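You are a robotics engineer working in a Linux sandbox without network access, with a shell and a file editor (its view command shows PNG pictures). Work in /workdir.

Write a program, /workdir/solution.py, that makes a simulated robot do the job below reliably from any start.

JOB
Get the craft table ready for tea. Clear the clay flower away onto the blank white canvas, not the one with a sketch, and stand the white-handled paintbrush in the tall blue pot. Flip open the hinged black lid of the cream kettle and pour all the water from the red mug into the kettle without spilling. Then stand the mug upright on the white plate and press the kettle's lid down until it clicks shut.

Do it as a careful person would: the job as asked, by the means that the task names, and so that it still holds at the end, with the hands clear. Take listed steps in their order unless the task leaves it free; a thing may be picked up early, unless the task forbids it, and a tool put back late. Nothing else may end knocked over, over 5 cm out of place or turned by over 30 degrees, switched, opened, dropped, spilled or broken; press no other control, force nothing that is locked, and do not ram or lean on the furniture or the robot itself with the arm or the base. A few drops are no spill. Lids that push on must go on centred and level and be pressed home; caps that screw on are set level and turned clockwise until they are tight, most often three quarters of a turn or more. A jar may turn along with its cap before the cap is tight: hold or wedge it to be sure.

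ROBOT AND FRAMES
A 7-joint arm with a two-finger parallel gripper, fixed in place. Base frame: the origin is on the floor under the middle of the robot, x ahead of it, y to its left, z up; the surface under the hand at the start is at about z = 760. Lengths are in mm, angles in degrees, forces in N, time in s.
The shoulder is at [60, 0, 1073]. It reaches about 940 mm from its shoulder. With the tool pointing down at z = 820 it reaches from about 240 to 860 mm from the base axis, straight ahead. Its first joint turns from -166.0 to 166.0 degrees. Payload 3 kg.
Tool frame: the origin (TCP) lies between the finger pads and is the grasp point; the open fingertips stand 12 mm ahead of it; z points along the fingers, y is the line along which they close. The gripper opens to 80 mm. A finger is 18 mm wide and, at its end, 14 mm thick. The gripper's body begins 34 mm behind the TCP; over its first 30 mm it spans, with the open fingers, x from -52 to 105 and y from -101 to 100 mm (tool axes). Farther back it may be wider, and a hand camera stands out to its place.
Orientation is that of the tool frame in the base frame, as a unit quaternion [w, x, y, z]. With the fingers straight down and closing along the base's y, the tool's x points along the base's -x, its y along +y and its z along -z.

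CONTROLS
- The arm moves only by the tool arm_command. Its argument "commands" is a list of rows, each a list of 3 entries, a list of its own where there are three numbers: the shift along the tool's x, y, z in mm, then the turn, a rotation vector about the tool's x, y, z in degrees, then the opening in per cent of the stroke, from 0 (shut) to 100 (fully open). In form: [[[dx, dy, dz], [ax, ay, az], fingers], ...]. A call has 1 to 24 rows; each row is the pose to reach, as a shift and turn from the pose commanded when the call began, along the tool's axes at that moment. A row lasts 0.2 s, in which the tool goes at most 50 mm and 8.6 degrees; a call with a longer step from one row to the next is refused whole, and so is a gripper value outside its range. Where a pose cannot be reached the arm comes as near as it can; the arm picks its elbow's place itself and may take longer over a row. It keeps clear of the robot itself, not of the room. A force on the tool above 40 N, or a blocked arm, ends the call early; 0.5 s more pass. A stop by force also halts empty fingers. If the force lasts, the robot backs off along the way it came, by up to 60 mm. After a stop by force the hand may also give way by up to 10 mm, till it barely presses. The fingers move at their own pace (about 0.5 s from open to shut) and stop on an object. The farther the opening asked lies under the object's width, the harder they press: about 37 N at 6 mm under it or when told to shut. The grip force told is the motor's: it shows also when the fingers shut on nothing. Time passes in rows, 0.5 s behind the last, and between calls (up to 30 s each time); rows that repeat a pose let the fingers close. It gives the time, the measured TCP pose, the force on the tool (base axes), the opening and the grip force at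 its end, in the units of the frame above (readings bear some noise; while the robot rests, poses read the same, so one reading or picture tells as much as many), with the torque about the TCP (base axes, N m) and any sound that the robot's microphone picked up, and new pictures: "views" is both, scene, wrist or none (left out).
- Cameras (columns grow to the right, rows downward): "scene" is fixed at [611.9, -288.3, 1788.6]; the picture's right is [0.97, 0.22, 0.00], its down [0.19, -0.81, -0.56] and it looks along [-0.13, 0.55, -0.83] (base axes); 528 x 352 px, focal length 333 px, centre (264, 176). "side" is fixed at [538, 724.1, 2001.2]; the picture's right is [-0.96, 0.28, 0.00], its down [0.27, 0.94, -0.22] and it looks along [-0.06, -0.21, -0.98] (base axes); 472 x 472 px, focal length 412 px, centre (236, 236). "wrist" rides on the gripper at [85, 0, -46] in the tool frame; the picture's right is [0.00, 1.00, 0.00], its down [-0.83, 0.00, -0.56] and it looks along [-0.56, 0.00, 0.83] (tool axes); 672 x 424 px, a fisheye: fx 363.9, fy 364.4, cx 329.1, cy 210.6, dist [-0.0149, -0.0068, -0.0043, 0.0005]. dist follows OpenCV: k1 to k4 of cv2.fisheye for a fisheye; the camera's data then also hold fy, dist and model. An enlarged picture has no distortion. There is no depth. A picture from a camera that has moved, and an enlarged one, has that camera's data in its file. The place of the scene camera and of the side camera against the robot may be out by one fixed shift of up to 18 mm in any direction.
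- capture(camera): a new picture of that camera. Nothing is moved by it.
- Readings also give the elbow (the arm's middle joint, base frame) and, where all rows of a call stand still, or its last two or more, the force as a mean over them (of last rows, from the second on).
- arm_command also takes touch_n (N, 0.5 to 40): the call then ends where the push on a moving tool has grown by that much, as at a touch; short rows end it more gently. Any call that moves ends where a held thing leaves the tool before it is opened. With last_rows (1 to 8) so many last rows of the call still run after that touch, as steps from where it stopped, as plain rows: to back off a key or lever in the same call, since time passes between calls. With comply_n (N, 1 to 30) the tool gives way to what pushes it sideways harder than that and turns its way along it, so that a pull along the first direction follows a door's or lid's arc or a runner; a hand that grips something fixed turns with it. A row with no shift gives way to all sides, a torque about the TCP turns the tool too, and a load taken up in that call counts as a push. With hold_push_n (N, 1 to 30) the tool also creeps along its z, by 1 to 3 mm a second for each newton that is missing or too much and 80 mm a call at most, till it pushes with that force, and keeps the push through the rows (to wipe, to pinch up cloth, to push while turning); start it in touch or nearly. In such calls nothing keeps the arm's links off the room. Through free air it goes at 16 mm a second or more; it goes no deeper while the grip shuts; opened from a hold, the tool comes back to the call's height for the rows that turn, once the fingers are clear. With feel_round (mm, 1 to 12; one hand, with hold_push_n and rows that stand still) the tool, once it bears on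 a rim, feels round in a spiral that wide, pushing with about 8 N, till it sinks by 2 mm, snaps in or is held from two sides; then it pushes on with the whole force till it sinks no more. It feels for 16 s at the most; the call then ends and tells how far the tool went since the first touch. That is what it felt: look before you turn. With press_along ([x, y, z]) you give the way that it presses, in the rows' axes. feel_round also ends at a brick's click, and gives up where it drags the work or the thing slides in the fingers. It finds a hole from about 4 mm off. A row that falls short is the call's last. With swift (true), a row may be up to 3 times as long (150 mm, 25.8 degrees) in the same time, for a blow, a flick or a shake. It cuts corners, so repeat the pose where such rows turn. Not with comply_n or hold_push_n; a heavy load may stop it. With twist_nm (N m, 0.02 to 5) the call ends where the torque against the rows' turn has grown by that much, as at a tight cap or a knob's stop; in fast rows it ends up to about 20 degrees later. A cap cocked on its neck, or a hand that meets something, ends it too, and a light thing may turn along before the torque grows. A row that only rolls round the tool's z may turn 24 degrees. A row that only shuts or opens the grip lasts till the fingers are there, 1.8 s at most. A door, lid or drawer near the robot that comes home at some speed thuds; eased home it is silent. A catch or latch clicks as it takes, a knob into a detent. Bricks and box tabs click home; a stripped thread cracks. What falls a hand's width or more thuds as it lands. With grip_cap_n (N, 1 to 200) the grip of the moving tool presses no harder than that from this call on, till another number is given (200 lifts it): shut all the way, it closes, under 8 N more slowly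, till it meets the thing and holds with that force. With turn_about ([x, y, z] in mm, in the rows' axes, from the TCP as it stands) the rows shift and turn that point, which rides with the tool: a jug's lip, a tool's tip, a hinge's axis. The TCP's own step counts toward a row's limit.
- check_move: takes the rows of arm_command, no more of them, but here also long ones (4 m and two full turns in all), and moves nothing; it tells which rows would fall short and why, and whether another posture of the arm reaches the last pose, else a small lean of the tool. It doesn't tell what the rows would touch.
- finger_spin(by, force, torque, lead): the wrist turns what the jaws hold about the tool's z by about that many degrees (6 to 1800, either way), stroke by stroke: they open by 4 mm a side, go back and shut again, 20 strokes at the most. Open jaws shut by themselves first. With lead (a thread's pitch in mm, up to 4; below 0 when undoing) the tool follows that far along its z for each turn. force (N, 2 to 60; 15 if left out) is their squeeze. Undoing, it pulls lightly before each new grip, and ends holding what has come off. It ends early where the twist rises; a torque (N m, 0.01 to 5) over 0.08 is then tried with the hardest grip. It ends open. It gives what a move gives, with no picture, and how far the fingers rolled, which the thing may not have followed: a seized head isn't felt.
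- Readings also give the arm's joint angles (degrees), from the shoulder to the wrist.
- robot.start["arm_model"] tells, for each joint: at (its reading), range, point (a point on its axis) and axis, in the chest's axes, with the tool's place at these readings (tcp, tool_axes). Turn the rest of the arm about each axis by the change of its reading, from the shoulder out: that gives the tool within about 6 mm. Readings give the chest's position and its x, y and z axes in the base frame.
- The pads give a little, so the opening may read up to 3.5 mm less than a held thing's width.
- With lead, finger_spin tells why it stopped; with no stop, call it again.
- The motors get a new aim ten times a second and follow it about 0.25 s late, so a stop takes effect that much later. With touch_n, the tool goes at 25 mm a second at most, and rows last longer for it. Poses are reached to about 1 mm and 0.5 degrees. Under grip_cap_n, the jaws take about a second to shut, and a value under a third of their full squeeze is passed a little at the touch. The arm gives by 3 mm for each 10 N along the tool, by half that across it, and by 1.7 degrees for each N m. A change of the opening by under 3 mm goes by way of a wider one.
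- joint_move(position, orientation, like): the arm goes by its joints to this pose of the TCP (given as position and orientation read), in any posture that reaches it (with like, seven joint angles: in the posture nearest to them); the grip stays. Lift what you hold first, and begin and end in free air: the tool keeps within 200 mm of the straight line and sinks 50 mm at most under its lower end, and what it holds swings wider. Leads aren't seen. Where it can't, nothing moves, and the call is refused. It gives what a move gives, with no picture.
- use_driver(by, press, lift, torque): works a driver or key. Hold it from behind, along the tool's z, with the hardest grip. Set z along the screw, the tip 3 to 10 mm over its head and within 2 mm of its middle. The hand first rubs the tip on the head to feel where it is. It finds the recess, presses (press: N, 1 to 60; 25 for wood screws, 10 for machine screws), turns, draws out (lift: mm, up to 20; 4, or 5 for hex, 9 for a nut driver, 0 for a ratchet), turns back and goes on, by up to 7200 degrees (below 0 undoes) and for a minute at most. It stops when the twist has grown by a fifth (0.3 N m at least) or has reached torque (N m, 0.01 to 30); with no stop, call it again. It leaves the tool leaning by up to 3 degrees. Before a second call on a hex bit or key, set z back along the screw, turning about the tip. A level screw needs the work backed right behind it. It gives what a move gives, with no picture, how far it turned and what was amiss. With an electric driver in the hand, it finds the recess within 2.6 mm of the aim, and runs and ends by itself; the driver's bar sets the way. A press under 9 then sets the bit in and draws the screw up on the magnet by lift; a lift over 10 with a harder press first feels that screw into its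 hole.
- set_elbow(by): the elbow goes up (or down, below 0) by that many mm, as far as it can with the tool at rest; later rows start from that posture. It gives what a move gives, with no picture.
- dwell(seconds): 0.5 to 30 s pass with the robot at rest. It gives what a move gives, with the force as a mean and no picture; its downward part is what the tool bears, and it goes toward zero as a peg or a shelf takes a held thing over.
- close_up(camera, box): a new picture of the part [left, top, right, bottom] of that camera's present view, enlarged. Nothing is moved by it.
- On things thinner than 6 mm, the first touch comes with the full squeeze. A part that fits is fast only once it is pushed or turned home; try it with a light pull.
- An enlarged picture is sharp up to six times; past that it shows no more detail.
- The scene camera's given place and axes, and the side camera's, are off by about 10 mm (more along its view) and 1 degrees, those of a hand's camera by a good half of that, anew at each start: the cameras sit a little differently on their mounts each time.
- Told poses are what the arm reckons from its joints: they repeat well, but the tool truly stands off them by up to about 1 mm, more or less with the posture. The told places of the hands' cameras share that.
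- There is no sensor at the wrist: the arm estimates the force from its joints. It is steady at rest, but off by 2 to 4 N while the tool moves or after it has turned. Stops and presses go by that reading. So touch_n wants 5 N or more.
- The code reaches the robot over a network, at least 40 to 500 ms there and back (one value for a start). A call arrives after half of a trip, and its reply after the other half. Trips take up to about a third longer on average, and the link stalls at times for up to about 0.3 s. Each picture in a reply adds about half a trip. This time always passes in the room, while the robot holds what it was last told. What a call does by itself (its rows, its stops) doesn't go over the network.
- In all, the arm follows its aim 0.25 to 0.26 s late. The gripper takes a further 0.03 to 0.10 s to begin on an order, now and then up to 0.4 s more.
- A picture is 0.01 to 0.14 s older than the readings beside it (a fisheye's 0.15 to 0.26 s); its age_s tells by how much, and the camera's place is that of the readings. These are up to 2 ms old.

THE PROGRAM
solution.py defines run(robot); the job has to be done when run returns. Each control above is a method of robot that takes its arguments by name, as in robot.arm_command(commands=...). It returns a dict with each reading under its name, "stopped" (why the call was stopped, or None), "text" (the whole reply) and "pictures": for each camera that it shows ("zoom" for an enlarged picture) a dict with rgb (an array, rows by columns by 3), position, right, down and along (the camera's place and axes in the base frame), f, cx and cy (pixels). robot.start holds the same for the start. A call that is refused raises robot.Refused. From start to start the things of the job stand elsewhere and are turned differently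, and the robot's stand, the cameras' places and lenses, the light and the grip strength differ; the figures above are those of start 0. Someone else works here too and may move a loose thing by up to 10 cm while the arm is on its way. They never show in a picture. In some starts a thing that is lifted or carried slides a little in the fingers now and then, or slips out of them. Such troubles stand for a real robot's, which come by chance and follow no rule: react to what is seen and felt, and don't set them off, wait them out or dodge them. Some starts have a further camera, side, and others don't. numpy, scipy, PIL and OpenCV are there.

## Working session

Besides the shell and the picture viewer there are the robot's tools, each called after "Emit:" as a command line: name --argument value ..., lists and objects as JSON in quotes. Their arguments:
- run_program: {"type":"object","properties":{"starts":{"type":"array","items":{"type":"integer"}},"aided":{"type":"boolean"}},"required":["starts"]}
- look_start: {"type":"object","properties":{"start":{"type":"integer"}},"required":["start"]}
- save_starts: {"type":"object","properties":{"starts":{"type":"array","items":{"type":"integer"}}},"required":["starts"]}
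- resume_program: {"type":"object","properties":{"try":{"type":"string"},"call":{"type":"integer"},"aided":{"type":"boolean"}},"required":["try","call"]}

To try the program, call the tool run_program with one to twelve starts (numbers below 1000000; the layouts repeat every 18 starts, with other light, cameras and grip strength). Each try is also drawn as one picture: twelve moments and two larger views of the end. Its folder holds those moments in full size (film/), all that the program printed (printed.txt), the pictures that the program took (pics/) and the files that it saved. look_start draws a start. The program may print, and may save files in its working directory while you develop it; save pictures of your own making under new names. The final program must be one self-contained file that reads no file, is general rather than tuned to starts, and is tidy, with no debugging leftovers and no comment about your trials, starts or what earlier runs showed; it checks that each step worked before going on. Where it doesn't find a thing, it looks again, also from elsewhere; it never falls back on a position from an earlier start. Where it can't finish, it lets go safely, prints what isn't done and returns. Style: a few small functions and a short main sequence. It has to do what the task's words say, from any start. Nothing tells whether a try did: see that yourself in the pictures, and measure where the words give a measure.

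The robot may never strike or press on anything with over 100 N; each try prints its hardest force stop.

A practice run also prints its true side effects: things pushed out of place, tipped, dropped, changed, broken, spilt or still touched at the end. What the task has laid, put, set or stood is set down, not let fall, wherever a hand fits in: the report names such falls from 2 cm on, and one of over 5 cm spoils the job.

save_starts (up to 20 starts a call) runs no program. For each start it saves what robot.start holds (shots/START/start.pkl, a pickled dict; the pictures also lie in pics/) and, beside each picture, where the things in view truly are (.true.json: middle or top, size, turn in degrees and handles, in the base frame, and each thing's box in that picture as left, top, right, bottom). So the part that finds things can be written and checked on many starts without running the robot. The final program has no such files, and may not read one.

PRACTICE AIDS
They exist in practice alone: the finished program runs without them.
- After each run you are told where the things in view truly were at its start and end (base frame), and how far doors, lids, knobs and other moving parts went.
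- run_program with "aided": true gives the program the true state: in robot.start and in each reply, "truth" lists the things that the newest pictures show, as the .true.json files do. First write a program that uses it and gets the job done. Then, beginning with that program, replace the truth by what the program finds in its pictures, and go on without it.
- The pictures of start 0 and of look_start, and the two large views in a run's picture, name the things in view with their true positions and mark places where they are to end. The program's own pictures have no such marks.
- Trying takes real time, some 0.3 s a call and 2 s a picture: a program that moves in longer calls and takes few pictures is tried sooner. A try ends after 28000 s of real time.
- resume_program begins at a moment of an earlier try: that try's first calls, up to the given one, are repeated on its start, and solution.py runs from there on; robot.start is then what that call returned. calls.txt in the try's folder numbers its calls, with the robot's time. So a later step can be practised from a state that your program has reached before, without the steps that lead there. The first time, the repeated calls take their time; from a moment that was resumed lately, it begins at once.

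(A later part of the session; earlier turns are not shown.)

```bash
cd /workdir && cat src/30_view.py src/40_things.py
```

```text
# ---------------------------------------------------------------- pictures

class View:
    """A picture with its camera's geometry. The hand and what it holds are masked out."""

    def __init__(self, picture, tool, riding, mount, cast):
        self.picture, self.tool, self.riding = picture, tool, riding
        self.rgb = np.ascontiguousarray(picture["rgb"])
        self.focal = np.array([picture["f"], picture.get("fy", picture["f"])])
        self.middle = np.array([picture["cx"], picture["cy"]])
        self.bend = picture.get("dist")
        self.told = shift(picture["position"])
        self.told[:3, :3] = np.transpose([picture[axis] for axis in ("right", "down", "along")])
        self.adjust(mount, cast)

    def mounted(self, mount):
        """The camera's pose if it sits on the hand shifted and turned by these six numbers."""
        error = shift(mount[:3]) @ turn(mount[3:], 1)
        return self.tool @ error @ np.linalg.inv(self.tool) @ self.told

    def adjust(self, mount, cast):
        self.pose = self.mounted(mount)
        towards = carried(np.linalg.inv(self.pose) @ self.tool, self.riding[:, :3])
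        limit = np.sqrt(np.maximum(0, norm(towards) ** 2 - self.riding[:, 3] ** 2))
        free = (self.rays(self.lattice()) @ towards.T < limit).all(axis=-1)
        free = cv2.resize(np.float32(free), self.rgb.shape[1::-1])
        balanced = np.minimum(self.rgb / cast, 255 / cast.max())
        self.layers = np.float32(np.dstack([balanced / np.percentile(balanced.max(axis=-1), 95), free]))

    def lattice(self):
        """Every fourth pixel."""
        return np.dstack(np.meshgrid(*(np.arange(1.5, length, 4) for length in self.rgb.shape[1::-1])))

    def rays(self, pixels):
        """Unit rays in the camera's own axes."""
        flat = (pixels - self.middle) / self.focal
        if self.bend is not None:
            flat = cv2.fisheye.undistortPoints(flat.reshape(1, -1, 2), np.eye(3), self.bend).reshape(flat.shape)
        return unit(np.concatenate([flat, np.ones_like(flat[..., :1])], axis=-1))

    def pixels(self, x, y, z):
        """The column and the row at which points of the base frame show."""
        right, down, along = (row[0] * x + (row[1] * y + (row[2] * z + row[3]))
                              for row in np.linalg.inv(self.pose)[:3].tolist())
        scale = 1 / np.maximum(along, 1)
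        if self.bend is not None:
            radius = np.sqrt(right * right + down * down) + 1e-6
            angle = np.arctan(radius * scale)
            scale = angle / radius * np.polyval(np.float32([*self.bend[::-1], 1]), angle * angle)
        return [np.float32(np.clip(side * scale * f + c, -9, 9999))
                for side, f, c in zip((right, down), self.focal.tolist(), self.middle.tolist())]

    def plan(self, middle, cells, step):
        """The picture as seen from straight above on a level square (rows along y), and where that is in view."""
        side = np.float32(np.arange(-cells, cells + 1) * step)
        x, y, z = middle.tolist()
        blur = 0.4 * step * self.focal[0] / norm(middle - place(self.pose))
        layers = cv2.GaussianBlur(self.layers, (0, 0), blur) if blur > 0.5 else self.layers
        found = cv2.remap(layers, *self.pixels(x + side[None], y + side[:, None], z), cv2.INTER_LINEAR)
        return found[..., :3], found[..., 3] > 0.98


def colour_cast(views):
    """The tint that grey and white things have in these pictures."""
    colours = np.vstack([view.rgb[::3, ::3].reshape(-1, 3) for view in views]).astype(float)
    colours = colours[(colours.min(axis=1) > 90) & (colours.max(axis=1) < 235)]
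    colours, cast = colours / colours[:, 1:2], np.ones(3)
    for spread in (0.28, 0.16, 0.12):
        cast = np.median(colours[np.ptp(colours / cast, axis=1) < spread], axis=0)
    return cast


def calibrate(views):
    """How the camera sits on the hand: the mount with which rays to the same features meet."""
    sift, features, pairs = cv2.SIFT_create(1500, contrastThreshold=0.02), [], []
    for view in views:
        spots, looks = sift.detectAndCompute(cv2.cvtColor(view.rgb, cv2.COLOR_RGB2GRAY), np.uint8(view.layers[..., 3]))
        features.append((view.rays(cv2.KeyPoint_convert(spots)), looks))

    def misses(mount, pairs):
        poses, out = [view.mounted(mount) for view in views], []
        for i, j, rays_i, rays_j in pairs:
            a, b = rays_i @ poses[i][:3, :3].T, rays_j @ poses[j][:3, :3].T
            base = unit(place(poses[j]) - place(poses[i]))
            across_a, across_b = np.cross(base, a), np.cross(base, b)
            out.append(np.degrees((across_a * b).sum(axis=1) / np.hypot(norm(across_a), norm(across_b))))
        return np.concatenate(out)

    for i, j in itertools.combinations(range(len(views)), 2):
        matches = [(best.queryIdx, best.trainIdx) for best, second in
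                   cv2.BFMatcher().knnMatch(features[i][1], features[j][1], k=2) if best.distance < 0.7 * second.distance]
        if len(matches) >= 10:
            a, b = (features[k][0][list(rows)] for k, rows in zip((i, j), zip(*matches)))
            likely = abs(misses(np.zeros(6), [(i, j, a, b)])) < 2
            pairs.append((i, j, a[likely], b[likely]))
    mount = np.zeros(6)
    for loss in ("soft_l1", "cauchy"):
        mount = least_squares(misses, mount, loss=loss, f_scale=0.08, args=(pairs,)).x
    return mount


def raised_points(view, others):
    """Points of whatever stands up from the table, found as the height at which the views agree."""
    eye, size = place(view.pose), view.rgb.shape[1::-1]
    rays = view.rays(view.lattice()) @ view.pose[:3, :3].T
    slope = np.float32(rays / np.maximum(-rays[..., 2:], 0.1))
    heights = np.arange(-8, 310, 6)

    def pattern(source, height):
        points = np.float32(eye + slope * (eye[2] - TABLE - height))
        spots = [cv2.resize(side, size) for side in source.pixels(*np.moveaxis(points, -1, 0))]
        red, _, _, shown = cv2.split(cv2.remap(source.layers, *spots, cv2.INTER_LINEAR))
        detail = cv2.log(cv2.GaussianBlur(red + 0.15, (0, 0), 1))
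        return detail - cv2.blur(detail, (9, 9)), cv2.erode(shown, np.ones((13, 13))) > 0.98

    def overlap(a, b):
        return cv2.blur(a * b, (9, 9))

    own, seen = pattern(view, 0)
    strength, agreement = overlap(own, own), []
    for height in heights:
        votes = np.array([shown * overlap(own, other) / np.sqrt(strength * overlap(other, other) + 2e-8)
                          for other, shown in (pattern(source, height) for source in others)])
        agreement.append((votes.sum(axis=0) - votes.min(axis=0)) / (len(votes) - 1))
    best, score = heights[np.argmax(agreement, axis=0)], np.max(agreement, axis=0)
    rival = np.max([(abs(best - height) > 20) * votes for height, votes in zip(heights, agreement)], axis=0)
    sure = seen & (score > 0.75) & (score > rival + 0.15) & (best > 30) & (best < heights[-1])
    points = eye + cv2.resize(slope, size)[sure] * (eye[2] - TABLE - best[sure, None])
    cells, counts = np.unique(np.round(points / 6), axis=0, return_counts=True)
    cells = 6 * cells[counts > 3]
    return cells[cKDTree(cells).query_ball_point(cells, 15, return_length=True) > 5]


# ---------------------------------------------------------------- what the things look like

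def ramp(value, zero, one):
    return np.clip((value - zero) / (one - zero), 0, 1)


def brightness(r, g, b):
    return np.maximum(np.maximum(r, g), b) + 0.02


def saturation(r, g, b):
    return 1 - (np.minimum(np.minimum(r, g), b) + 0.02) / brightness(r, g, b)


def white(*rgb):
    return ramp(saturation(*rgb), 0.26, 0.16) * ramp(brightness(*rgb), 0.35, 0.8)


def grey(*rgb):
    return ramp(saturation(*rgb), 0.36, 0.22)


def black(*rgb):
    return ramp(saturation(*rgb), 0.4, 0.25) * ramp(brightness(*rgb), 0.62, 0.42)


def red(r, g, b):
    return ramp(r / (g + 0.02), 1.4, 1.9)


def blue(r, g, b):
    return ramp((b - r) / (b + 0.05), 0.06, 0.18) * ramp(g / (b + 0.01), 0.6, 0.75) * ramp(b, 0.85, 0.65)


def clay(r, g, b):
    warmth = (r - b) / (r + 0.02)
    return ramp(warmth, -0.03, 0.06) * ramp(warmth, 0.28, 0.2) * ramp(g, 0.3, 0.55)


def orange(r, g, b):
    return ramp((r - g - abs(g - b)) / (r + 0.1), 0.02, 0.16)


def slope(channel):
    level = cv2.GaussianBlur(np.log(channel + 0.15), (0, 0), 0.7)
    return cv2.Sobel(level, -1, 1, 0) + 1j * cv2.Sobel(level, -1, 0, 1)


def edges(*rgb):
    """The strength of edges, with their direction as a doubled angle in the complex plane."""
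    slopes = [slope(channel) for channel in rgb]
    energy = sum(abs(s) ** 2 for s in slopes)
    return sum(s ** 2 for s in slopes) / (0.6 * energy + 0.4 * cv2.dilate(energy, np.ones((5, 5))) + 0.03)


def whitening(r, g, b):
    """The direction in which the picture gets whiter, in the complex plane."""
    rise = slope((g + b) / 2)
    return rise / (abs(rise) + 0.15)


Cue = namedtuple("Cue", "test points normals order least", defaults=[0])


def patch(colour, *points):
    """A cue: these points, all at one height, show this colour."""
    return Cue(colour, np.vstack(points), np.zeros(len(np.vstack(points))), 0)


def outline(*curves):
    """A cue: edges run along these curves, all at one height."""
    along = np.vstack([np.gradient(curve, axis=0) for curve in curves])
    return Cue(edges, np.vstack(curves), bearing(along) + 90, 2)


def stripe(*sides):
    """A cue: a light stripe runs along the x axis between these lines."""
    return Cue(whitening, np.vstack(sides), -90 * np.sign(np.vstack(sides)[:, 1]), 1)


def optional(cue):
    """A cue that may be hidden."""
    return cue._replace(least=0.4)


def both_sides(a, b, count):
    line = np.linspace(a, b, count)
    return line, line * (1, -1, 1)


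def petal_arcs():
    return [petal[:3] + ring(petal[3], 0, 9, bearing(petal) - 100, bearing(petal) + 100) for petal in PETALS]


def tube(bottom, top, height):
    return np.vstack([ring(radius, level, 40) for radius, level in np.linspace((bottom, 0), (top, height), 14)])


PETALS = np.array([(8.4, 30.4, 14, 11), (-18.4, 27, 14, 9.5), (-25, -3, 14, 12.5),
                   (-5.6, -27, 14, 13.5), (20.6, -18, 14, 12.5), (24, 10.4, 14, 10.5)])
NOTCHES = ((1.6, -0.7, 39, 69), (-0.6, 5.2, 170, 68), (4.5, 2.6, 105, 76))
BRUSH_END = np.array([-179.0, 0, 3.5])
CANVAS_HEIGHT, POT_HEIGHT = 17, 95
MUG_HEIGHT, MUG_RADIUS = 95, 39
MUG_HANDLE = np.array([(48, 0, 76), (60, 0, 74), (70, 0, 65), (73, 0, 52), (68, 0, 36), (54, 0, 22)], float)
KETTLE_RIM, LID_OPEN = 196, 82
HINGE, KNOB = np.array([-61.4, 0, 199]), np.array([13.0, 0, 221])


def lid_turn(angle):
    return shift(HINGE) @ turn(-Y, angle) @ shift(-HINGE)


def kettle_body(lid_angle):
    lid = np.vstack([ring(radius, level) for radius, level in ((58, 199), (50, 192), (35, 194), (18, 194), (35, 205))])
    lid = np.vstack([np.minimum(lid, (42, 99, 999)), KNOB + ring(11, 4, 8)])
    handle = [*both_sides((-65, 9, 186), (-132, 9, 184), 8), *both_sides((-138, 8, 175), (-138, 8, 45), 12)]
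    spout_and_switch = [*both_sides((42, 41, 196), (79, 3, 196), 7), (-55, -82, 0) + tube(20, 20, 30)]
    return np.vstack([tube(78, 59, KETTLE_RIM), carried(lid_turn(lid_angle), lid), *handle, *spout_and_switch])


class Thing:
    """A thing's looks and shape about its foot, and its pose once it is found.

    The first cue does not depend on how the thing is turned, and a match counts from the score enough on.
    feet lists the heights above the table at which the thing may lie, and symmetry is the turn after which
    it looks the same (0 if it is round)."""

    def __init__(self, name, cues, enough, body, symmetry=360, feet=(0,)):
        self.name, self.cues, self.enough, self.body, self.symmetry, self.feet = name, cues, enough, body, symmetry, feet
        self.size = max(norm(cue.points[:, :2]).max() for cue in cues)
        self.pose = None
        self.clutter = np.zeros((0, 3))

    @property
    def yaw(self):
        return bearing(self.pose[:3, 0])

    def point(self, local):
        return carried(self.pose, np.array([local], float))[0]

    def top(self):
        return self.point(self.cues[1].points.mean(axis=0))


def describe_things():
    corners = np.array([(100, 75, 17), (-100, 75, 17), (-100, -75, 17), (100, -75, 17)], float)
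    sides = [np.linspace(a, b, 16)[1:-1] for a, b in zip(corners, np.roll(corners, 1, axis=0))]
    flower = [patch(clay, ring(8, 14, 6), ring(22, 14, 12)), outline(*petal_arcs()), patch(clay, PETALS[:, :3])]
    canvas = [patch(white, ring(35, 17, 8), ring(68, 17, 24)), outline(*sides)]
    brush = [patch(orange, ring(1, 3.5, 3)), outline(*both_sides((-5, 3.1, 3.5), (-175, 2.7, 3.5), 30)),
             stripe(*both_sides((-45, 3, 3.5), (-175, 2.7, 3.5), 20)),
             patch(white, np.linspace((-45, 0, 3.5), (-175, 0, 3.5), 24)), patch(orange, (-5, 0, 3.5), (5, 0, 3.5))]
    pot = [patch(blue, ring(12, 60, 6), ring(24, 60, 12)), outline(ring(35, 94), ring(31, 94)),
           patch(blue, ring(20, 10, 12))]
    kettle = [outline(ring(59.3, 196, 48)), patch(grey, ring(20, 196, 8), ring(42, 196, 16)),
              outline(*both_sides((49, 27.3, 196), (70.3, 10.1, 196), 8), *both_sides((53, 30, 196), (75.5, 12, 196), 6)),
              optional(patch(black, *both_sides((-83, 5, 180), (-126, 5, 180), 6))),
              optional(outline(*both_sides((-81, 11, 177), (-123, 11, 177), 8)))]
    mug = [outline(ring(35.4, 95), ring(38.6, 95)), patch(grey, ring(15, 95, 6), ring(31, 95, 16)),
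           patch(red, ring(42, 72, 12), *both_sides((48, 3.5, 72), (68, 3.5, 72), 6)),
           optional(patch(red, *both_sides((66, 4, 60), (72, 4, 60), 2)))]
    plate = [outline(ring(99, 19, 60)), patch(white, ring(45, 19, 8), ring(88, 19, 24))]
    return [Thing("flower", flower, 0.16, tube(40, 20, 35), feet=(12, 8, 0, 17)),
            Thing("canvas", canvas, 0.62, np.vstack(sides), symmetry=180),
            Thing("brush", brush, 0.22, np.linspace(BRUSH_END, (7, 0, 3.5), 20), feet=(8, 0, 17)),
            Thing("pot", pot, 0.2, tube(30, 36, POT_HEIGHT), symmetry=0, feet=(0, 8)),
            Thing("kettle", kettle, 0.045, kettle_body(0)),
            Thing("mug", mug, 0.12, np.vstack([tube(MUG_RADIUS, MUG_RADIUS, MUG_HEIGHT), MUG_HANDLE + 5 * X]), feet=(0, 7)),
            Thing("plate", plate, 0.28, tube(70, 100, 20), symmetry=0)]


# ---------------------------------------------------------------- finding things

def evidence(views, test, middle, cells, step):
    """A cue's test on a level square, averaged over the views, and where any of them sees it."""
    total, weights = 0, 0
    for view in views:
        colour, shown = view.plan(middle, cells, step)
        shown = cv2.erode(np.float32(shown), np.ones((5, 5)))
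        total, weights = total + shown * test(*cv2.split(colour)), weights + shown
    return (total / np.maximum(weights, max(1, len(views) / 3))).ravel(), (weights > 0).ravel()


def matches(views, thing, middle, reach, step, yaws):
    """Yields scores from 0 to 1 with the poses near a place that fit the thing's cues, best first."""
    span, cells = int(reach / step), int((reach + thing.size) / step) + 4
    width = 2 * cells + 1
    maps = [evidence(views, cue.test, middle + cue.points[0, 2] * Z, cells, step) for cue in thing.cues]

    def agreement(k, spots, yaw):
        (values, shown), (_, points, normals, order, least) = maps[k], thing.cues[k]
        offsets = np.rint(carried(turn(Z, yaw), points)[:, :2] / step).astype(int)
        index = ((spots + cells) @ (1, width))[:, None] + offsets @ (1, width)
        found = (values[index] @ np.complex64(np.exp(-1j * order * np.radians(normals + yaw)))).real
        return least + (1 - least) * np.maximum(found, 0) / np.maximum(shown[index].sum(axis=1), 0.3 * len(points))

    spots = np.mgrid[-span:span + 1, -span:span + 1].reshape(2, -1).T
    promise = agreement(0, spots, 0) * (norm(middle[:2] + spots * step) < REACH)
    spots = spots[np.argsort(-promise)[:3000 + len(spots) // 30]]
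    scores = np.array([np.prod([agreement(k, spots, yaw) for k in range(len(maps))], axis=0) for yaw in yaws])
    best = scores.max(axis=0)
    while True:
        k = best.argmax()
        yield best[k], shift(middle + np.r_[spots[k] * step, 0]) @ turn(Z, yaws[scores[:, k].argmax()])
        best[norm(spots - spots[k]) * step < 60] = 0


def rough_matches(views, thing, middle, reach, step):
    yaws = np.arange(0, max(thing.symmetry, 1), max(1, np.degrees(1.3 * step / thing.size)))
    return matches(views, thing, middle, reach, step, yaws)


def fine_match(views, thing, pose, reach=6, feet=None):
    """The best score and pose close to a given one."""
    yaws = bearing(pose[:3, 0]) + (np.degrees(np.arange(-7, 8) / thing.size) if thing.symmetry else np.zeros(1))
    levels = [pose[2, 3]] if feet is None else TABLE + np.array(feet)
    return max((next(matches(views, thing, np.r_[pose[:2, 3], level], reach, 0.8, yaws)) for level in levels),
               key=lambda match: match[0])


def glance(view, thing, strictness=1.0):
    """The thing's pose as one picture shows it, if it is still about where it should be."""
    score, pose = fine_match([view], thing, thing.pose, reach=12)
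    return pose if score > strictness * thing.enough and apart(pose, thing.pose)[0] < 11 else None


def pencil_marks(views, pose):
    """The share of the canvas at this pose that thin dark lines cover."""
    def thin_and_dark(r, g, b):
        level = cv2.GaussianBlur(np.log(g + 0.05), (0, 0), 1)
        return cv2.medianBlur(np.uint8(np.clip(200 + 100 * level, 0, 255)), 11) / 100 - 2 - level

    darkness = evidence(views, thin_and_dark, place(pose) + CANVAS_HEIGHT * Z, 50, 0.9)[0]
    return np.mean(darkness > 0.03)


def lid_shut(views, kettle):
    """Tells whether the lid's knob and front edge show where they are on a shut kettle."""
    lid = Thing("lid", [outline(KNOB + ring(9, 5, 16)), outline(np.linspace((43, -26, 201), (43, 26, 201), 12))], 0.18, None)
    return fine_match(views, lid, kettle.pose, reach=3)[0] > lid.enough


def brush_in_pot(views, pot):
    """Tells whether something paler than the pot's blue shows in its mouth."""
    mouth = norm(np.mgrid[-29:30, -29:30].T).ravel() < 29
    tints = [evidence([view], lambda r, g, b: r / (b + 0.03), pot.top(), 29, 1)[0][mouth] for view in views]
    return np.median(np.diff(np.percentile(tints, (50, 99), axis=1), axis=0)) > 0.2


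def mug_in_hand(view, grip):
    """The mug's pose in the hand: turned and slid from the given one so that its wall covers what shows red."""
    rays, camera = view.rays(view.lattice()), np.linalg.inv(view.tool) @ view.pose
    redness = cv2.resize(red(*cv2.split(view.layers)[:3]), rays.shape[1::-1]) - 0.5

    def cover(pose):
        seen_from = np.linalg.inv(pose) @ camera
        eye, ways = place(seen_from), rays @ seen_from[:3, :3].T
        ways /= norm(ways[..., :2])[..., None]
        nearest = -ways[..., :2] @ eye[:2]
        inside = MUG_RADIUS ** 2 + nearest ** 2 - eye[:2] @ eye[:2]
        height = eye[2] + ways[..., 2] * (nearest - np.sqrt(abs(inside)))
        return redness[(nearest > 0) & (inside > 0) & (height > 6) & (height < MUG_HEIGHT)].sum()

    return max((turn(Y, angle) @ grip @ shift(-slide * Z) for angle in range(-50, 31, 2) for slide in (-3, 0, 3, 6)),
               key=cover)
```

```bash
cd /workdir && cat src/50_plan.py src/60_scene.py
```

```text
# ---------------------------------------------------------------- choosing a way

Option = namedtuple("Option", "cost poses")


def room(obstacles, middles, radii):
    """For each set of balls, the smallest gap to the obstacles."""
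    return np.min([obstacles.query(middles[:, radii == r], distance_upper_bound=r + 40)[0].min(axis=1) - r
                   for r in set(radii)], axis=0)


def clearance(limbs, tool, riding, solid, untouchable):
    """The smallest gap: of the hand and the arm to all solid points, of what rides with the hand to the
    untouchable ones, of the hand to the table, and of the hand's camera and its load to the arm."""
    hand, load = carried(tool, HAND[:, :3]), carried(tool, riding[:, :3])
    jutting = np.vstack([CAMERA, riding])
    to_arm = norm(carried(tool, jutting[:, :3])[:, :, None] - limbs[:, None, 2:]).min(axis=2) - jutting[:, 3] - 65
    return np.min([room(solid, hand, HAND[:, 3]), room(solid, limbs, LIMB_RADII), room(untouchable, load, riding[:, 3]),
                   (hand[..., 2] - HAND[:, 3]).min(axis=1) - TABLE - 8, to_arm.min(axis=1)], axis=0)


def rehearse(chain, q, ways, *surroundings):
    """For each way: its cost, its worst miss and its smallest gap, when the arm follows it from the postures q."""
    total, misses, gaps = 0, [], []
    for a, b in zip(np.swapaxes(ways, 0, 1)[:-1], np.swapaxes(ways, 0, 1)[1:]):
        costs = []
        for part in np.linspace(0, 1, int(duration(a, b).max()) + 2)[1:]:
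            tool = between(a, b, part)
            q, miss = chain.track(q, tool, 3)
            misses.append(miss)
            gaps.append(clearance(chain.limbs(q), tool, *surroundings))
            costs.append(chain.strain(q) + miss + np.maximum(0, (28 - gaps[-1]) / 10) ** 3)
        total = total + np.max(costs, axis=0)
    return total, np.max(misses, axis=0), np.min(gaps, axis=0)


def columns(points):
    """The points with all that lies under them, since what is seen from above may reach down to the table."""
    stack = np.vstack([points - depth * Z for depth in range(0, 320, 12)])
    return stack[stack[:, 2] > TABLE + 20]


# ---------------------------------------------------------------- the robot at the table

Hold = namedtuple("Hold", "thing grip width shape sight")
EMPTY = Hold(None, np.eye(4), 0, np.zeros((0, 4)), (-0.5, 0, 1))
EYE = np.array([85.0, 0, -46])
SURVEY = ((380, 510, 0, -15), (620, 420, 25, -20), (380, 510, 0, 5), (620, 420, -25, -10))


class Workplace:
    """What the robot knows of the table and of its own hand, and how it gets about."""

    def __init__(self, robot):
        self.robot, self.arm = robot, Arm(robot)
        self.things = describe_things()
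        self.flower, self.canvas, self.brush, self.pot, self.kettle, self.mug, self.plate = self.things
        self.mount, self.cast = np.zeros(6), np.ones(3)
        self.overview, self.way, self.blocked, self.hold = [], [], [], EMPTY

    def holds(self, thing):
        """Tells whether the thing is in the fingers. One that has slipped out is looked for under them."""
        if self.hold.thing and self.arm.width < self.hold.width / 2:
            self.let_go(40)
        return self.hold.thing is thing

    def let_go(self, width):
        pose = self.arm.pose @ self.hold.grip
        foot = np.minimum(place(pose), (np.inf, np.inf, TABLE + CANVAS_HEIGHT))
        self.hold.thing.pose = shift(foot) @ turn(Z, bearing(pose[:3, 0]))
        self.hold = EMPTY
        self.arm.jaws(width)

    @property
    def steady(self):
        """Whether the hand holds something that has to stay level."""
        return self.hold.thing in (self.flower, self.mug)

    def riding(self):
        shape = self.hold.shape
        return np.vstack([fingers(self.arm.width), np.c_[carried(self.hold.grip, shape[:, :3]), shape[:, 3]]])

    def obstacles(self, clutter, *spared):
        bodies = [carried(thing.pose, thing.body) for thing in self.things
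                  if thing.pose is not None and thing not in (self.hold.thing, *spared)]
        trunk = np.r_[self.arm.chain.points[0, :2], TABLE] + tube(110, 110, 450)
        return cKDTree(np.vstack([columns(clutter), trunk, *bodies]))

    def go(self, options, target, touch=False, low=False, beam=EMPTY.shape):
        """Picks the best of the ways at the target and goes to its beginning; gives its poses."""
        arm, steady = self.arm, self.steady
        arm.raise_elbow()
        costs = np.array([cost + sum(20 * (duration(poses[-1], end) < 4) for end in self.blocked) for cost, poses in options])
        if steady:
            ways = np.array([[arm.pose, *([] if low else sweep(arm.pose, poses[0])), *poses] for _, poses in options])
            postures = np.tile(arm.joints, (len(ways), 1))
        else:
            ways = np.array([[sweep(poses[0], poses[0], 1)[0], *poses] for _, poses in options] * 3)
            swings = np.repeat([0, -35, 35], len(options))
            costs, postures = np.tile(costs, 3) + abs(swings) / 100, arm.chain.posture(ways[:, 0], swings)
        efforts, misses, gaps = rehearse(arm.chain, postures, ways, np.vstack([self.riding(), beam]),
                                         self.obstacles(target.clutter), self.obstacles(target.clutter, touch and target))
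        best = np.argmin(costs + efforts + 1000 * (misses > 4))
        require(misses[best] <= 4, f"the {target.name} is out of reach")
        self.way = list(ways[best, -len(options[0].poses):])
        if steady and not low:
            arm.move(ways[best, 1], pace=0.6)
            arm.move(*ways[best, 2:6], pace=0.6)
        elif not steady:
            self.swing_over(ways[best, 0], postures[best])
        arm.move(self.way[0], pace=0.6 if steady else 1)
        return self.way

    def swing_over(self, goal, posture):
        turned = abs(bearing(place(goal)) - bearing(place(self.arm.pose)))
        first, *stages, _ = sweep(self.arm.pose, goal, int(turned / 50) + 2)
        self.arm.move(first)
        for stage in stages:
            self.arm.swing_to(stage, self.arm.chain.posture(stage[None], 0)[0])
        self.arm.swing_to(goal, posture)

    def back_out(self):
        """Returns to the beginning of the present way from wherever on it the tool is."""
        here = self.arm.pose
        detours = [duration(a, here) + duration(here, b) - duration(a, b) for a, b in zip(self.way, self.way[1:])]
        if detours:
            nearest, *rest = self.way[np.argmin(detours)::-1]
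            self.arm.move(nearest, pace=0.5)
            self.arm.move(nearest, *rest, pace=0.8)
        self.way = []

    def snap(self):
        self.robot.dwell(seconds=0.5)
        picture = self.robot.capture(camera="wrist")["pictures"]["wrist"]
        return View(picture, self.arm.pose, np.vstack([self.riding(), HAND[:9]]) + (0, 0, 0, 4), self.mount, self.cast)

    def survey(self, first, last):
        """Takes pictures from high up between two bearings."""
        self.overview = []
        for around, (radius, height, twist, lean) in zip(np.linspace(first, last, 11), itertools.cycle(SURVEY)):
            goal = pointing(radius * heading(around) + (TABLE + height) * Z, around + twist, lean)
            if self.steady:
                goal = pointing(place(goal), around + 3 * twist, yaw_and_lean(self.arm.pose)[1])
                self.arm.move(*sweep(self.arm.pose, goal), pace=0.6)
            else:
                self.swing_over(goal, self.arm.chain.posture(goal[None], 0)[0])
            self.overview.append(self.snap())

    def sightings(self, thing, count):
        found = rough_matches(self.overview, thing, np.array([350, 0, TABLE + thing.feet[0]]), 1000, 3)
        return [pose for _, pose in itertools.islice(found, count)]

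    def take_stock(self):
        """survey the table and note where each thing seems to be"""
        self.survey(75, -50)
        self.mount, self.cast = calibrate(self.overview), colour_cast(self.overview)
        for view in self.overview:
            view.adjust(self.mount, self.cast)
        for thing in self.things:
            thing.pose, = self.sightings(thing, 1)

    def viewpoint(self, pose, point, distance):
        """The pose shifted so that the camera has a free view of the point."""
        eye = carried(pose, np.array([EYE + distance * unit(np.array(self.hold.sight))]))[0]
        return shift(point - eye) @ pose

    def look_round(self, thing):
        """Takes four pictures from close together above the place where the thing should be."""
        point, sight, options = thing.top(), unit(np.array(self.hold.sight)), []
        for lean in [yaw_and_lean(self.arm.pose)[1]] if self.steady else range(-20, 41, 10):
            for twist in range(-120, 121, 20):
                pose = pointing(point, bearing(point) + twist, lean)
                ray = pose[:3, :3] @ sight
                slant = np.degrees(np.arccos(-ray[2])) - (45 if thing is self.pot else 10)
                behind_lid = thing is self.kettle and max(0, ray @ thing.pose[:3, 0])
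                distance = max(340, (TABLE + 385 - point[2]) / -ray[2])
                options.append(Option((slant / 15) ** 2 + (twist / 90) ** 2 + 12 * behind_lid ** 2,
                                      [self.viewpoint(pose, point, distance)]))
        middle, = self.go(options, thing, touch=True, beam=balls(35, EYE + 120 * sight, EYE + 300 * sight, 6))
        views, outward = [self.snap()], bearing(place(middle))
        for inward, aside, up in ((15, 50, 0), (55, 0, 25), (25, -45, 10)):
            self.arm.move(shift(aside * heading(outward + 90) - inward * heading(outward) + up * Z) @ middle, pace=0.6)
            views.append(self.snap())
        return views

    def examine(self, thing):
        """Looks closely for the thing near where it should be; gives the pictures if it is there."""
        views, near = self.look_round(thing), np.r_[thing.top()[:2], TABLE + thing.feet[0]]
        found = [fine_match(views, thing, rough, feet=thing.feet)
                 for _, rough in itertools.islice(rough_matches(views, thing, near, 200, 2), 3)]
        for score, pose in sorted(found, key=lambda match: -match[0]):
            bare = thing is self.canvas and apart(pose, self.flower.pose)[0] > 80
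            if score > thing.enough and not (bare and pencil_marks(views, pose) > 0.01):
                thing.pose = pose
                self.note_clutter(thing, views)
                return views
        return None

    def note_clutter(self, thing, views):
        points = raised_points(views[0], views[1:])
        known = cKDTree(self.obstacles(points[:0]).data[:, :2])
        margin = 50 if thing is self.kettle else 14
        thing.clutter = points[(known.query(points[:, :2])[0] > margin) & (norm(points - thing.top()) > 45)]

    def find(self, thing):
        """Looks where the thing was last seen, then wherever the survey suggests, then surveys anew."""
        def likely_poses():
            yield (last := thing.pose)
            yield from (pose for pose in self.sightings(thing, 4) if apart(pose, last)[0] > 50)
            self.survey(-60, 85)
            yield from self.sightings(thing, 4)

        for thing.pose in likely_poses():
            if views := self.examine(thing):
                return views
        raise Setback(f"the {thing.name} is nowhere to be seen")

    def check_load(self, view):
        """Notes how the mug has slid in the fingers; gives the change of the tool's pose that makes up for it."""
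        thing, grip = self.hold[:2]
        require(self.holds(thing), f"the {thing and thing.name} slipped out")
        if thing is not self.mug:
            return np.eye(4)
        self.hold = self.hold._replace(grip=mug_in_hand(view, grip))
        return grip @ np.linalg.inv(self.hold.grip)

    def approach(self, thing, options, touch=True, low=False):
        """Like go, but each way begins with a last look to see that the thing is still in its place.

        Of a way's first pose only the orientation counts. Gives the other poses, set right by that look."""
        distance = 170 + norm(thing.body[:, :2] - thing.body[:, :2].mean(axis=0)).max()
        options = [Option(cost, [self.viewpoint(first, thing.top(), distance), *rest]) for cost, (first, *rest) in options]
        expected = thing.pose
        self.go(options, thing, touch, low)
        view = self.snap()
        regrip, seen = self.check_load(view), glance(view, thing)
        if seen is None:
            self.find(thing)
            seen = thing.pose
            require(apart(seen, expected)[0] < 6, f"the {thing.name} has been moved")
            self.go(options, thing, touch, low)
        look, *poses = self.way
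        drift = place(seen @ np.linalg.inv(expected) @ poses[1]) - place(poses[1])
        self.way[1:] = [shift(look[:3, 1] * (look[:3, 1] @ drift)) @ pose @ regrip for pose in poses]
        return self.way[1:]
```

```bash
cd /workdir && cat src/70_steps.py; cat dev/trace.py
```

```text
# ---------------------------------------------------------------- picking up and setting down

def pick_up(work, thing, grips, opening, force, widths):
    """Takes the thing with the best of the grips, each a cost and a tool pose; gives the thing's pose in the hand."""
    arm = work.arm
    arm.jaws(opening)
    above, grip = work.approach(thing, [Option(cost, [pose, backed(raised(pose, 30), 20), pose]) for cost, pose in grips])
    arm.move(above, pace=0.6)
    for aside in (0, 2.5, -2.5):
        arm.move(raised(grip @ shift(aside * Y), 24), pace=0.3)
        if not arm.feel(raised(grip @ shift(aside * Y), -4), 6):
            break
        arm.move(raised(arm.pose, 1.5))
        if arm.pose[2, 3] < grip[2, 3] + 7:
            break
    else:
        raise Setback(f"a finger came down on the {thing.name}")
    arm.jaws(0, force)
    require(widths[0] < arm.width < widths[1], f"the fingers missed the {thing.name}")
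    return np.linalg.inv(arm.pose) @ thing.pose


def lift(work, thing, grip, shape, sight):
    work.hold = Hold(thing, grip, work.arm.width, shape, sight)
    work.back_out()
    require(work.holds(thing), f"the {thing.name} slipped out")


def set_down(work, pose, opening):
    """Lowers what is held until it rests, at about this pose, and opens the fingers."""
    arm, thing = work.arm, work.hold.thing
    touched = arm.feel(raised(pose, -12), 6)
    if not touched or arm.pose[2, 3] > pose[2, 3] + 8:
        touched = arm.feel(raised(pose, -25), 8)
    require(work.holds(thing), f"the {thing.name} slipped out")
    require(touched and arm.pose[2, 3] < pose[2, 3] + 35, f"the {thing.name} did not come to rest")
    work.let_go(opening)


def resting_ways(work, spots):
    """Ways to stand what is held on one of the spots, each a cost and a point, turned in any direction."""
    options = []
    for (cost, spot), yaw in itertools.product(spots, range(0, 360, 15)):
        pose = shift(spot) @ turn(Z, yaw) @ np.linalg.inv(work.hold.grip)
        options.append(Option(cost + apart(work.arm.pose, pose)[1] / 200, [pose, raised(pose, 45), pose]))
    return options


def put_on(work, support, spots, opening, low=False):
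    """Sets what is held on the support and looks whether both are where they should be."""
    thing = work.hold.thing
    above, pose = work.approach(support, resting_ways(work, spots), low=low)
    work.arm.move(above, raised(pose, 26), pace=0.5)
    set_down(work, pose, opening)
    work.back_out()
    view = work.snap()
    require(all(glance(view, each, 0.4) is not None for each in (thing, support)),
            f"the {thing.name} was not seen on the {support.name}")


def lies_on(thing, support, margin):
    return norm((place(thing.pose) - place(support.pose))[:2]) < margin


# ---------------------------------------------------------------- the steps of the job

def take_flower(work):
    flower = work.flower
    grips = [((width - 68) / 2 + abs(lean - 10) / 20, backed(flower.pose @ pointing((x, y, 7), across + side, lean), 7))
             for x, y, across, width in NOTCHES for side in (-90, 90) for lean in range(-20, 31, 5)]
    grip = pick_up(work, flower, grips, 80, 25, (45, 79))
    lift(work, flower, grip, np.c_[ring(24, 16, 8), np.full(8, 18)], (-0.3, 0, 1))


def clear_flower(work):
    """lay the clay flower on the blank canvas"""
    flower, canvas = work.flower, work.canvas
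    if not work.holds(flower):
        work.find(flower)
        work.find(canvas)
        if lies_on(flower, canvas, 35):
            return
        take_flower(work)
    middle = canvas.top()
    put_on(work, canvas, [(0.3, middle), (0, middle + 20 * heading(bearing(middle - work.pot.top())))], 80, low=True)


def take_brush(work):
    brush = work.brush
    grips = [(abs(along + 60) / 25 + abs(lean + 30) / 15, brush.pose @ pointing((along, 0, 15), 0, lean))
             for along in (-45, -60, -75) for lean in (-30, -20, -10, 0)]
    grip = pick_up(work, brush, grips, 32, 200, (3, 11))
    lift(work, brush, grip, np.c_[brush.body, np.full(len(brush.body), 5)], (-0.4, 0.3, 1))


def potting_ways(work):
    """Ways to lower the brush into the pot, bristles up, and to draw back from it."""
    options, floor = [], work.pot.point((0, 0, 4))
    for twist, tilt in itertools.product(range(-90, 91, 10), range(-16, 17, 8)):
        yaw = bearing(floor) + twist
        standing = shift(floor - 0.8 * tilt * heading(yaw)) @ turn(Z, yaw) @ turn(Y, -90 + tilt) @ shift(-BRUSH_END)
        pose = standing @ np.linalg.inv(work.hold.grip)
        above, away = shift(0.8 * tilt * heading(yaw)) @ raised(pose, POT_HEIGHT + 20), backed(pose, 90)
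        options.append(Option(abs(twist) / 90 + abs(tilt) / 16, [pointing(floor, yaw, 20), above, pose, away]))
    return options


def stand_brush(work):
    """stand the white-handled paintbrush in the blue pot"""
    brush, pot = work.brush, work.pot
    if not work.holds(brush):
        if brush_in_pot(work.find(pot), pot):
            return
        work.find(brush)
        take_brush(work)
    above, pose, away = work.approach(pot, potting_ways(work))
    work.arm.move(above, pace=0.7)
    set_down(work, pose, 50)
    work.way[1:] = away, pose
    work.back_out()
    view = work.snap()
    require(glance(view, pot, 0.6) is not None and brush_in_pot([view], pot), "the brush was not seen in the pot")


def knob_ways(work, angles):
    """Ways to come at the lid's knob and lead it through these angles, the hand turning with it in part."""
    options = []
    for side, first, last in itertools.product((1, -1), (-15, -5, 5), (30, 40, 50)):
        def holding(angle):
            part = angle / LID_OPEN
            knob = carried(lid_turn(angle), KNOB[None])[0] - 2 * part ** 2 * Z
            return work.kettle.pose @ backed(pointing(knob, 90 - 90 * side, side * (first + (last - first) * part)), 4)

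        poses = [holding(angle) for angle in angles]
        options.append(Option((first - last) / 15, [holding(15), backed(poses[0], 60), *poses, backed(poses[-1], 70)]))
    return options


def take_knob(work, first, last, force):
    """Grips the lid's knob at the first angle; gives the poses that lead it on to the last."""
    arm = work.arm
    work.kettle.body = kettle_body(0)
    arm.jaws(48)
    before, grip, *arc, _ = work.approach(work.kettle, knob_ways(work, np.linspace(first, last, 12)))
    arm.move(before)
    require(not arm.feel(grip), "a finger came down on the lid")
    arm.jaws(0, force)
    require(15 < arm.width < 30, "the fingers missed the lid's knob")
    return arc


def release_knob(work):
    work.arm.jaws(48)
    work.way = []
    work.arm.move(backed(work.arm.pose, 70), pace=0.5)


def lid_is_open(work):
    is_open = not lid_shut(work.find(work.kettle), work.kettle)
    work.kettle.body = kettle_body(LID_OPEN * is_open)
    return is_open


def open_lid(work):
    """flip the kettle's lid open"""
    arm = work.arm
    if not lid_is_open(work):
        arc = take_knob(work, 0, LID_OPEN - 1, 18)
        arm.move(*arc[:2], pace=0.3)
        arm.jaws(0, 5)
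        arm.move(*arc[2:], pace=0.4)
        release_knob(work)
        require(lid_is_open(work), "the lid did not stay open")
    arm.sounds = ""


def take_mug(work):
    mug, grips = work.mug, []
    for side, handle, lean in itertools.product((-1, 1), range(140, 281, 20), (22, 30)):
        pose = mug.pose @ turn(Z, -side * handle) @ pointing((0, side * (MUG_RADIUS - 2), MUG_HEIGHT - 7), 0, lean)
        twist = wrapped(yaw_and_lean(pose)[0] - bearing(place(pose)))
        grips.append((abs(handle - 200) / 150 + abs(lean - 30) / 15 + (twist / 110) ** 6, pose))
    grip = pick_up(work, mug, grips, 34, 200, (2.5, 12))
    shape = np.vstack([balls(MUG_RADIUS, 39 * Z, 56 * Z, 2), np.c_[MUG_HANDLE, np.full(len(MUG_HANDLE), 9)],
                       *(np.c_[ring(31, level, 14), np.full(14, 9)] for level in (8, 88))])
    lift(work, mug, grip, shape, (-0.25, -grip[1, 3] / 60, 1))


def pouring_ways(work):
    """Ways to tip the mug about its lip over the kettle's mouth."""
    grip, options = work.hold.grip, []
    ahead = yaw_and_lean(np.linalg.inv(grip))[0]
    from_lip = shift((-MUG_RADIUS, 0, -MUG_HEIGHT)) @ turn(Z, -ahead) @ np.linalg.inv(grip)
    for yaw, height in itertools.product(range(0, 360, 10), (40, 65, 95, 125)):
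        lip = work.kettle.point((6, 0, KETTLE_RIM)) - 14 * heading(yaw)
        stages = (0, 105 + height), (30, 75 + height / 1.5), (55, 50 + height / 1.5), (75, 50), (95, 0), (118, 0)
        poses = [shift(lip + max(height, least) * Z) @ turn(Z, yaw) @ turn(Y, tilt) @ from_lip for tilt, least in stages]
        options.append(Option(height / 30, [poses[0], *poses]))
    return options


def pour_water(work):
    """pour the water from the red mug into the kettle"""
    arm = work.arm
    if not work.holds(work.mug):
        work.find(work.plate)
        work.find(work.mug)
        take_mug(work)
    require("click" not in arm.sounds or lid_is_open(work), "the lid has fallen shut")
    way = work.approach(work.kettle, pouring_ways(work), touch=False)
    arm.move(way[0], pace=0.6)
    arm.move(*way[1:3], pace=0.6)
    for pose in way[3:]:
        arm.move(pose, pace=0.3)
    work.robot.dwell(seconds=3)
    work.check_load(work.snap())
    require((arm.pose @ work.hold.grip)[2, 2] < -0.2, "the mug turned in the fingers and was not tipped far enough")
    work.way = work.way[1:]
    work.back_out()


def stand_mug(work):
    """stand the mug on the white plate"""
    mug, plate = work.mug, work.plate
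    if not work.holds(mug):
        work.find(plate)
        work.find(mug)
        if lies_on(mug, plate, 30):
            return
        take_mug(work)
    middle = plate.point((0, 0, 6))
    put_on(work, plate, [(back / 10, middle - back * heading(bearing(middle))) for back in (0, 14)], 34)


def shut_lid(work):
    """press the kettle's lid shut"""
    arm = work.arm
    arc = take_knob(work, (LID_OPEN - 1) * lid_is_open(work), 3, 7)
    arm.move(*arc, pace=0.4)
    pressed = arm.feel(raised(arm.pose, -20), 12)
    release_knob(work)
    require(pressed and "click" in arm.sounds and not lid_is_open(work), "the lid did not click shut")


# ---------------------------------------------------------------- the job

def put_back(work):
    """set down what is still in the hand"""
    thing = work.hold.thing
    if thing:
        pose = thing.pose @ np.linalg.inv(work.hold.grip)
        work.go([Option(0, [raised(pose, 200), pose])], thing)
        work.arm.move(raised(pose, 26), pace=0.5)
        set_down(work, pose, work.arm.width + 28)
        work.back_out()


def attempt(step, work):
    """Tries a step until it has worked, drawing back after each setback; tells whether it did."""
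    for _ in range(5):
        try:
            if work.holds(None):
                work.arm.jaws(work.arm.width + 25)
            work.back_out()
            step(work)
            return True
        except Setback as trouble:
            print(f"Setback while trying to {step.__doc__}: {trouble}")
            if isinstance(trouble, Blocked):
                work.blocked += work.way[-1:]
    return False


def run(robot):
    work = Workplace(robot)
    steps = [Workplace.take_stock, clear_flower, stand_brush, open_lid, pour_water, stand_mug, shut_lid]
    while steps and attempt(steps[0], work):
        steps.pop(0)
    if steps:
        attempt(put_back, work)
        print("Not done:", "; ".join(step.__doc__ for step in steps))

# ---- dev tracing
import pickle as _pk, time as _tm, sys as _sys
np.set_printoptions(precision=1,suppress=True,linewidth=200)
_J=[]; _R=[0]; _T={}; _LOG=[]; _N=[0,0.0]
def note(*a): print('[%d %.0fs]'%tuple(_N),*a,file=open('notes.txt','a'))
_NM={'flower':'clay flower','canvas':'blank canvas','brush':'flat paintbrush','pot':'brush pot','plate':'side plate','mug':'mug','kettle':'kettle'}
def _true(name):
    t=_T.get(_NM.get(name))
    if not t: return None
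    c=np.array(t.get('centre',t.get('top')),float); y=t['yaw']; c[2]=t.get('foot_top_z',[760])[0]
    if name=='flower': y+=180
    if name=='brush': c+=86*heading(y)
    if name=='mug': c-=17.8*heading(y)
    if name=='kettle': y+=180; c+=31.4*heading(y)
    return shift(c)@turn(Z,y)
def _err(p,th):
    q=_true(th.name)
    if q is None: return 'at(%.0f,%.0f,%.0f|%.0f)'%(*place(p),bearing(p[:3,0]))
    sym=th.symmetry; dy=wrapped(bearing(p[:3,0])-bearing(q[:3,0])); dy=0 if not sym else wrapped(dy*360/sym)*sym/360
    return 'err(%.1f,%.1f,%.0f|%.1f)'%(*(place(p)-place(q)),dy)
class _Spy:
    def __init__(s,r):
        s.r=r; s.start=r.start; s.Refused=r.Refused; s.see(r.start)
    def see(s,o):
        for t in o.get('truth') or []:
            if 'centre' not in t or t['name'] in('paint cap','tea biscuit','grape'): continue
            old=_T.get(t['name']); _T[t['name']]=t
            h=_W and _W[0].hold.thing
            if h and _NM[h.name]==t['name']:
                if 'position' in o:
                    rel=Rotation.from_quat(np.roll(o['orientation'],-1)).inv().apply(np.subtract(t['centre'],o['position']))
                    if norm(rel-_R[0])>2.5: note('   INHAND',h.name,rel,'tilt',t['tilt'],'z',t['centre'][2],'w',o['gripper_width']); _R[0]=rel
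            elif old and norm(np.subtract(t['centre'],old['centre']))>4: note('   TRUTH',t['name'],old['centre'],old.get('yaw'),'->',t['centre'],t.get('yaw'),'tilt',t.get('tilt'),t.get('now',''))
    def __getattr__(s,n):
        def f(**k):
            _N[0]+=1
            try: o=getattr(s.r,n)(**k)
            except s.Refused as e: note('REFUSED',n,e); raise
            _N[1]=o.get('time',_N[1]); s.see(o)
            if 'joint angles' in o: _J.append((_N[0],n,k,{a:o[a] for a in ('position','orientation','joint angles','elbow','contact_force','gripper_width','time')},bool(_W) and _W[0].hold.thing and (_W[0].hold.thing.name,_W[0].hold.grip,_T.get(_NM[_W[0].hold.thing.name]))))
            if o.get('stopped') or o.get('heard') or ('grip_cap_n' in k and k['commands'][0][2]==0):
                note('  ',n[:3],{a:b for a,b in k.items() if a.endswith('_n')},'z',o.get('position',[0]*3)[2],'w',o.get('gripper_width'),'F',o.get('contact_force'),str(o.get('stopped') or '').replace('the force on the tool changed by as much as was asked','touch').split(';')[0][:70],o.get('heard',''))
            return o
        return f
def _wrap(name,after,owner=None):
    g=globals(); f=getattr(owner,name) if owner else g[name]
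    def w(*a,**k):
        t=_tm.process_time(); r=f(*a,**k); after(r,_tm.process_time()-t,*a,**k); return r
    w.__doc__=f.__doc__
    if owner: setattr(owner,name,w)
    else: g[name]=w
_wrap('fine_match',lambda r,t,v,th,*a,**k: note('match',th.name,len(v),'%.3f'%r[0],_err(r[1],th)))
_wrap('pencil_marks',lambda r,t,*a: note('pencil %.4f'%r))
_wrap('brush_in_pot',lambda r,t,*a: note('potted',r))
_wrap('mug_in_hand',lambda r,t,v,g: note('mug in hand turned %.0f; tilt est %.0f true'%(apart(r,g)[1],np.degrees(np.arccos((v.tool@r)[2,2]))),_T.get('mug',{}).get('tilt')))
_wrap('calibrate',lambda r,t,*a: note('mount',r.round(2).tolist()))
def _reh(r,t,chain,q,ways,*a):
    L=_sys._getframe(2).f_locals; c=L['costs']; b=np.argmin(c+r[0]+1000*(r[1]>4)); p=ways[b,-1]; y,l=yaw_and_lean(p)
    note('plan',L['target'].name,_sys._getframe(4 if _sys._getframe(3).f_code.co_name=='approach' else 3).f_code.co_name,'n',len(q),'%.1fs pref %.1f effort %.1f miss %.1f gap %.0f'%(t,c[b],r[0][b],r[1][b],min(r[2][b],99)),'twist %.0f lean %.0f'%(wrapped(y-bearing(place(p))),l),place(p).round())
_wrap('rehearse',_reh)
_wrap('snap',lambda v,t,w: _LOG.append((_N[0],_sys._getframe(2).f_code.co_name,getattr(_sys._getframe(2).f_locals.get('thing'),'name',''),v.picture,v.tool,v.riding,dict(_T))),Workplace)
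_wrap('take_stock',lambda r,t,w: note('stock %.0fs'%t,*[th.name+' '+_err(th.pose,th) for th in w.things]) or _W.append(w),Workplace)
_wrap('attempt',lambda r,t,step,w: note('=====',step.__name__,r))
_W=[]; _run=run; _req=require
def require(c,trouble):
    if not c: note('SETBACK',trouble)
    _req(c,trouble)
def run(robot):
    try: _run(_Spy(robot))
    except Exception:
        import traceback; note('CRASH',traceback.format_exc()[-900:]); print('CRASH')
    finally:
        w=_W[0]; _pk.dump((_LOG,w.mount,w.cast,{k:v for k,v in robot.start.items() if k!='pictures'},{t.name:t.clutter for t in w.things}),open('log.pkl','wb')); _pk.dump(_J,open('joints.pkl','wb'))
```

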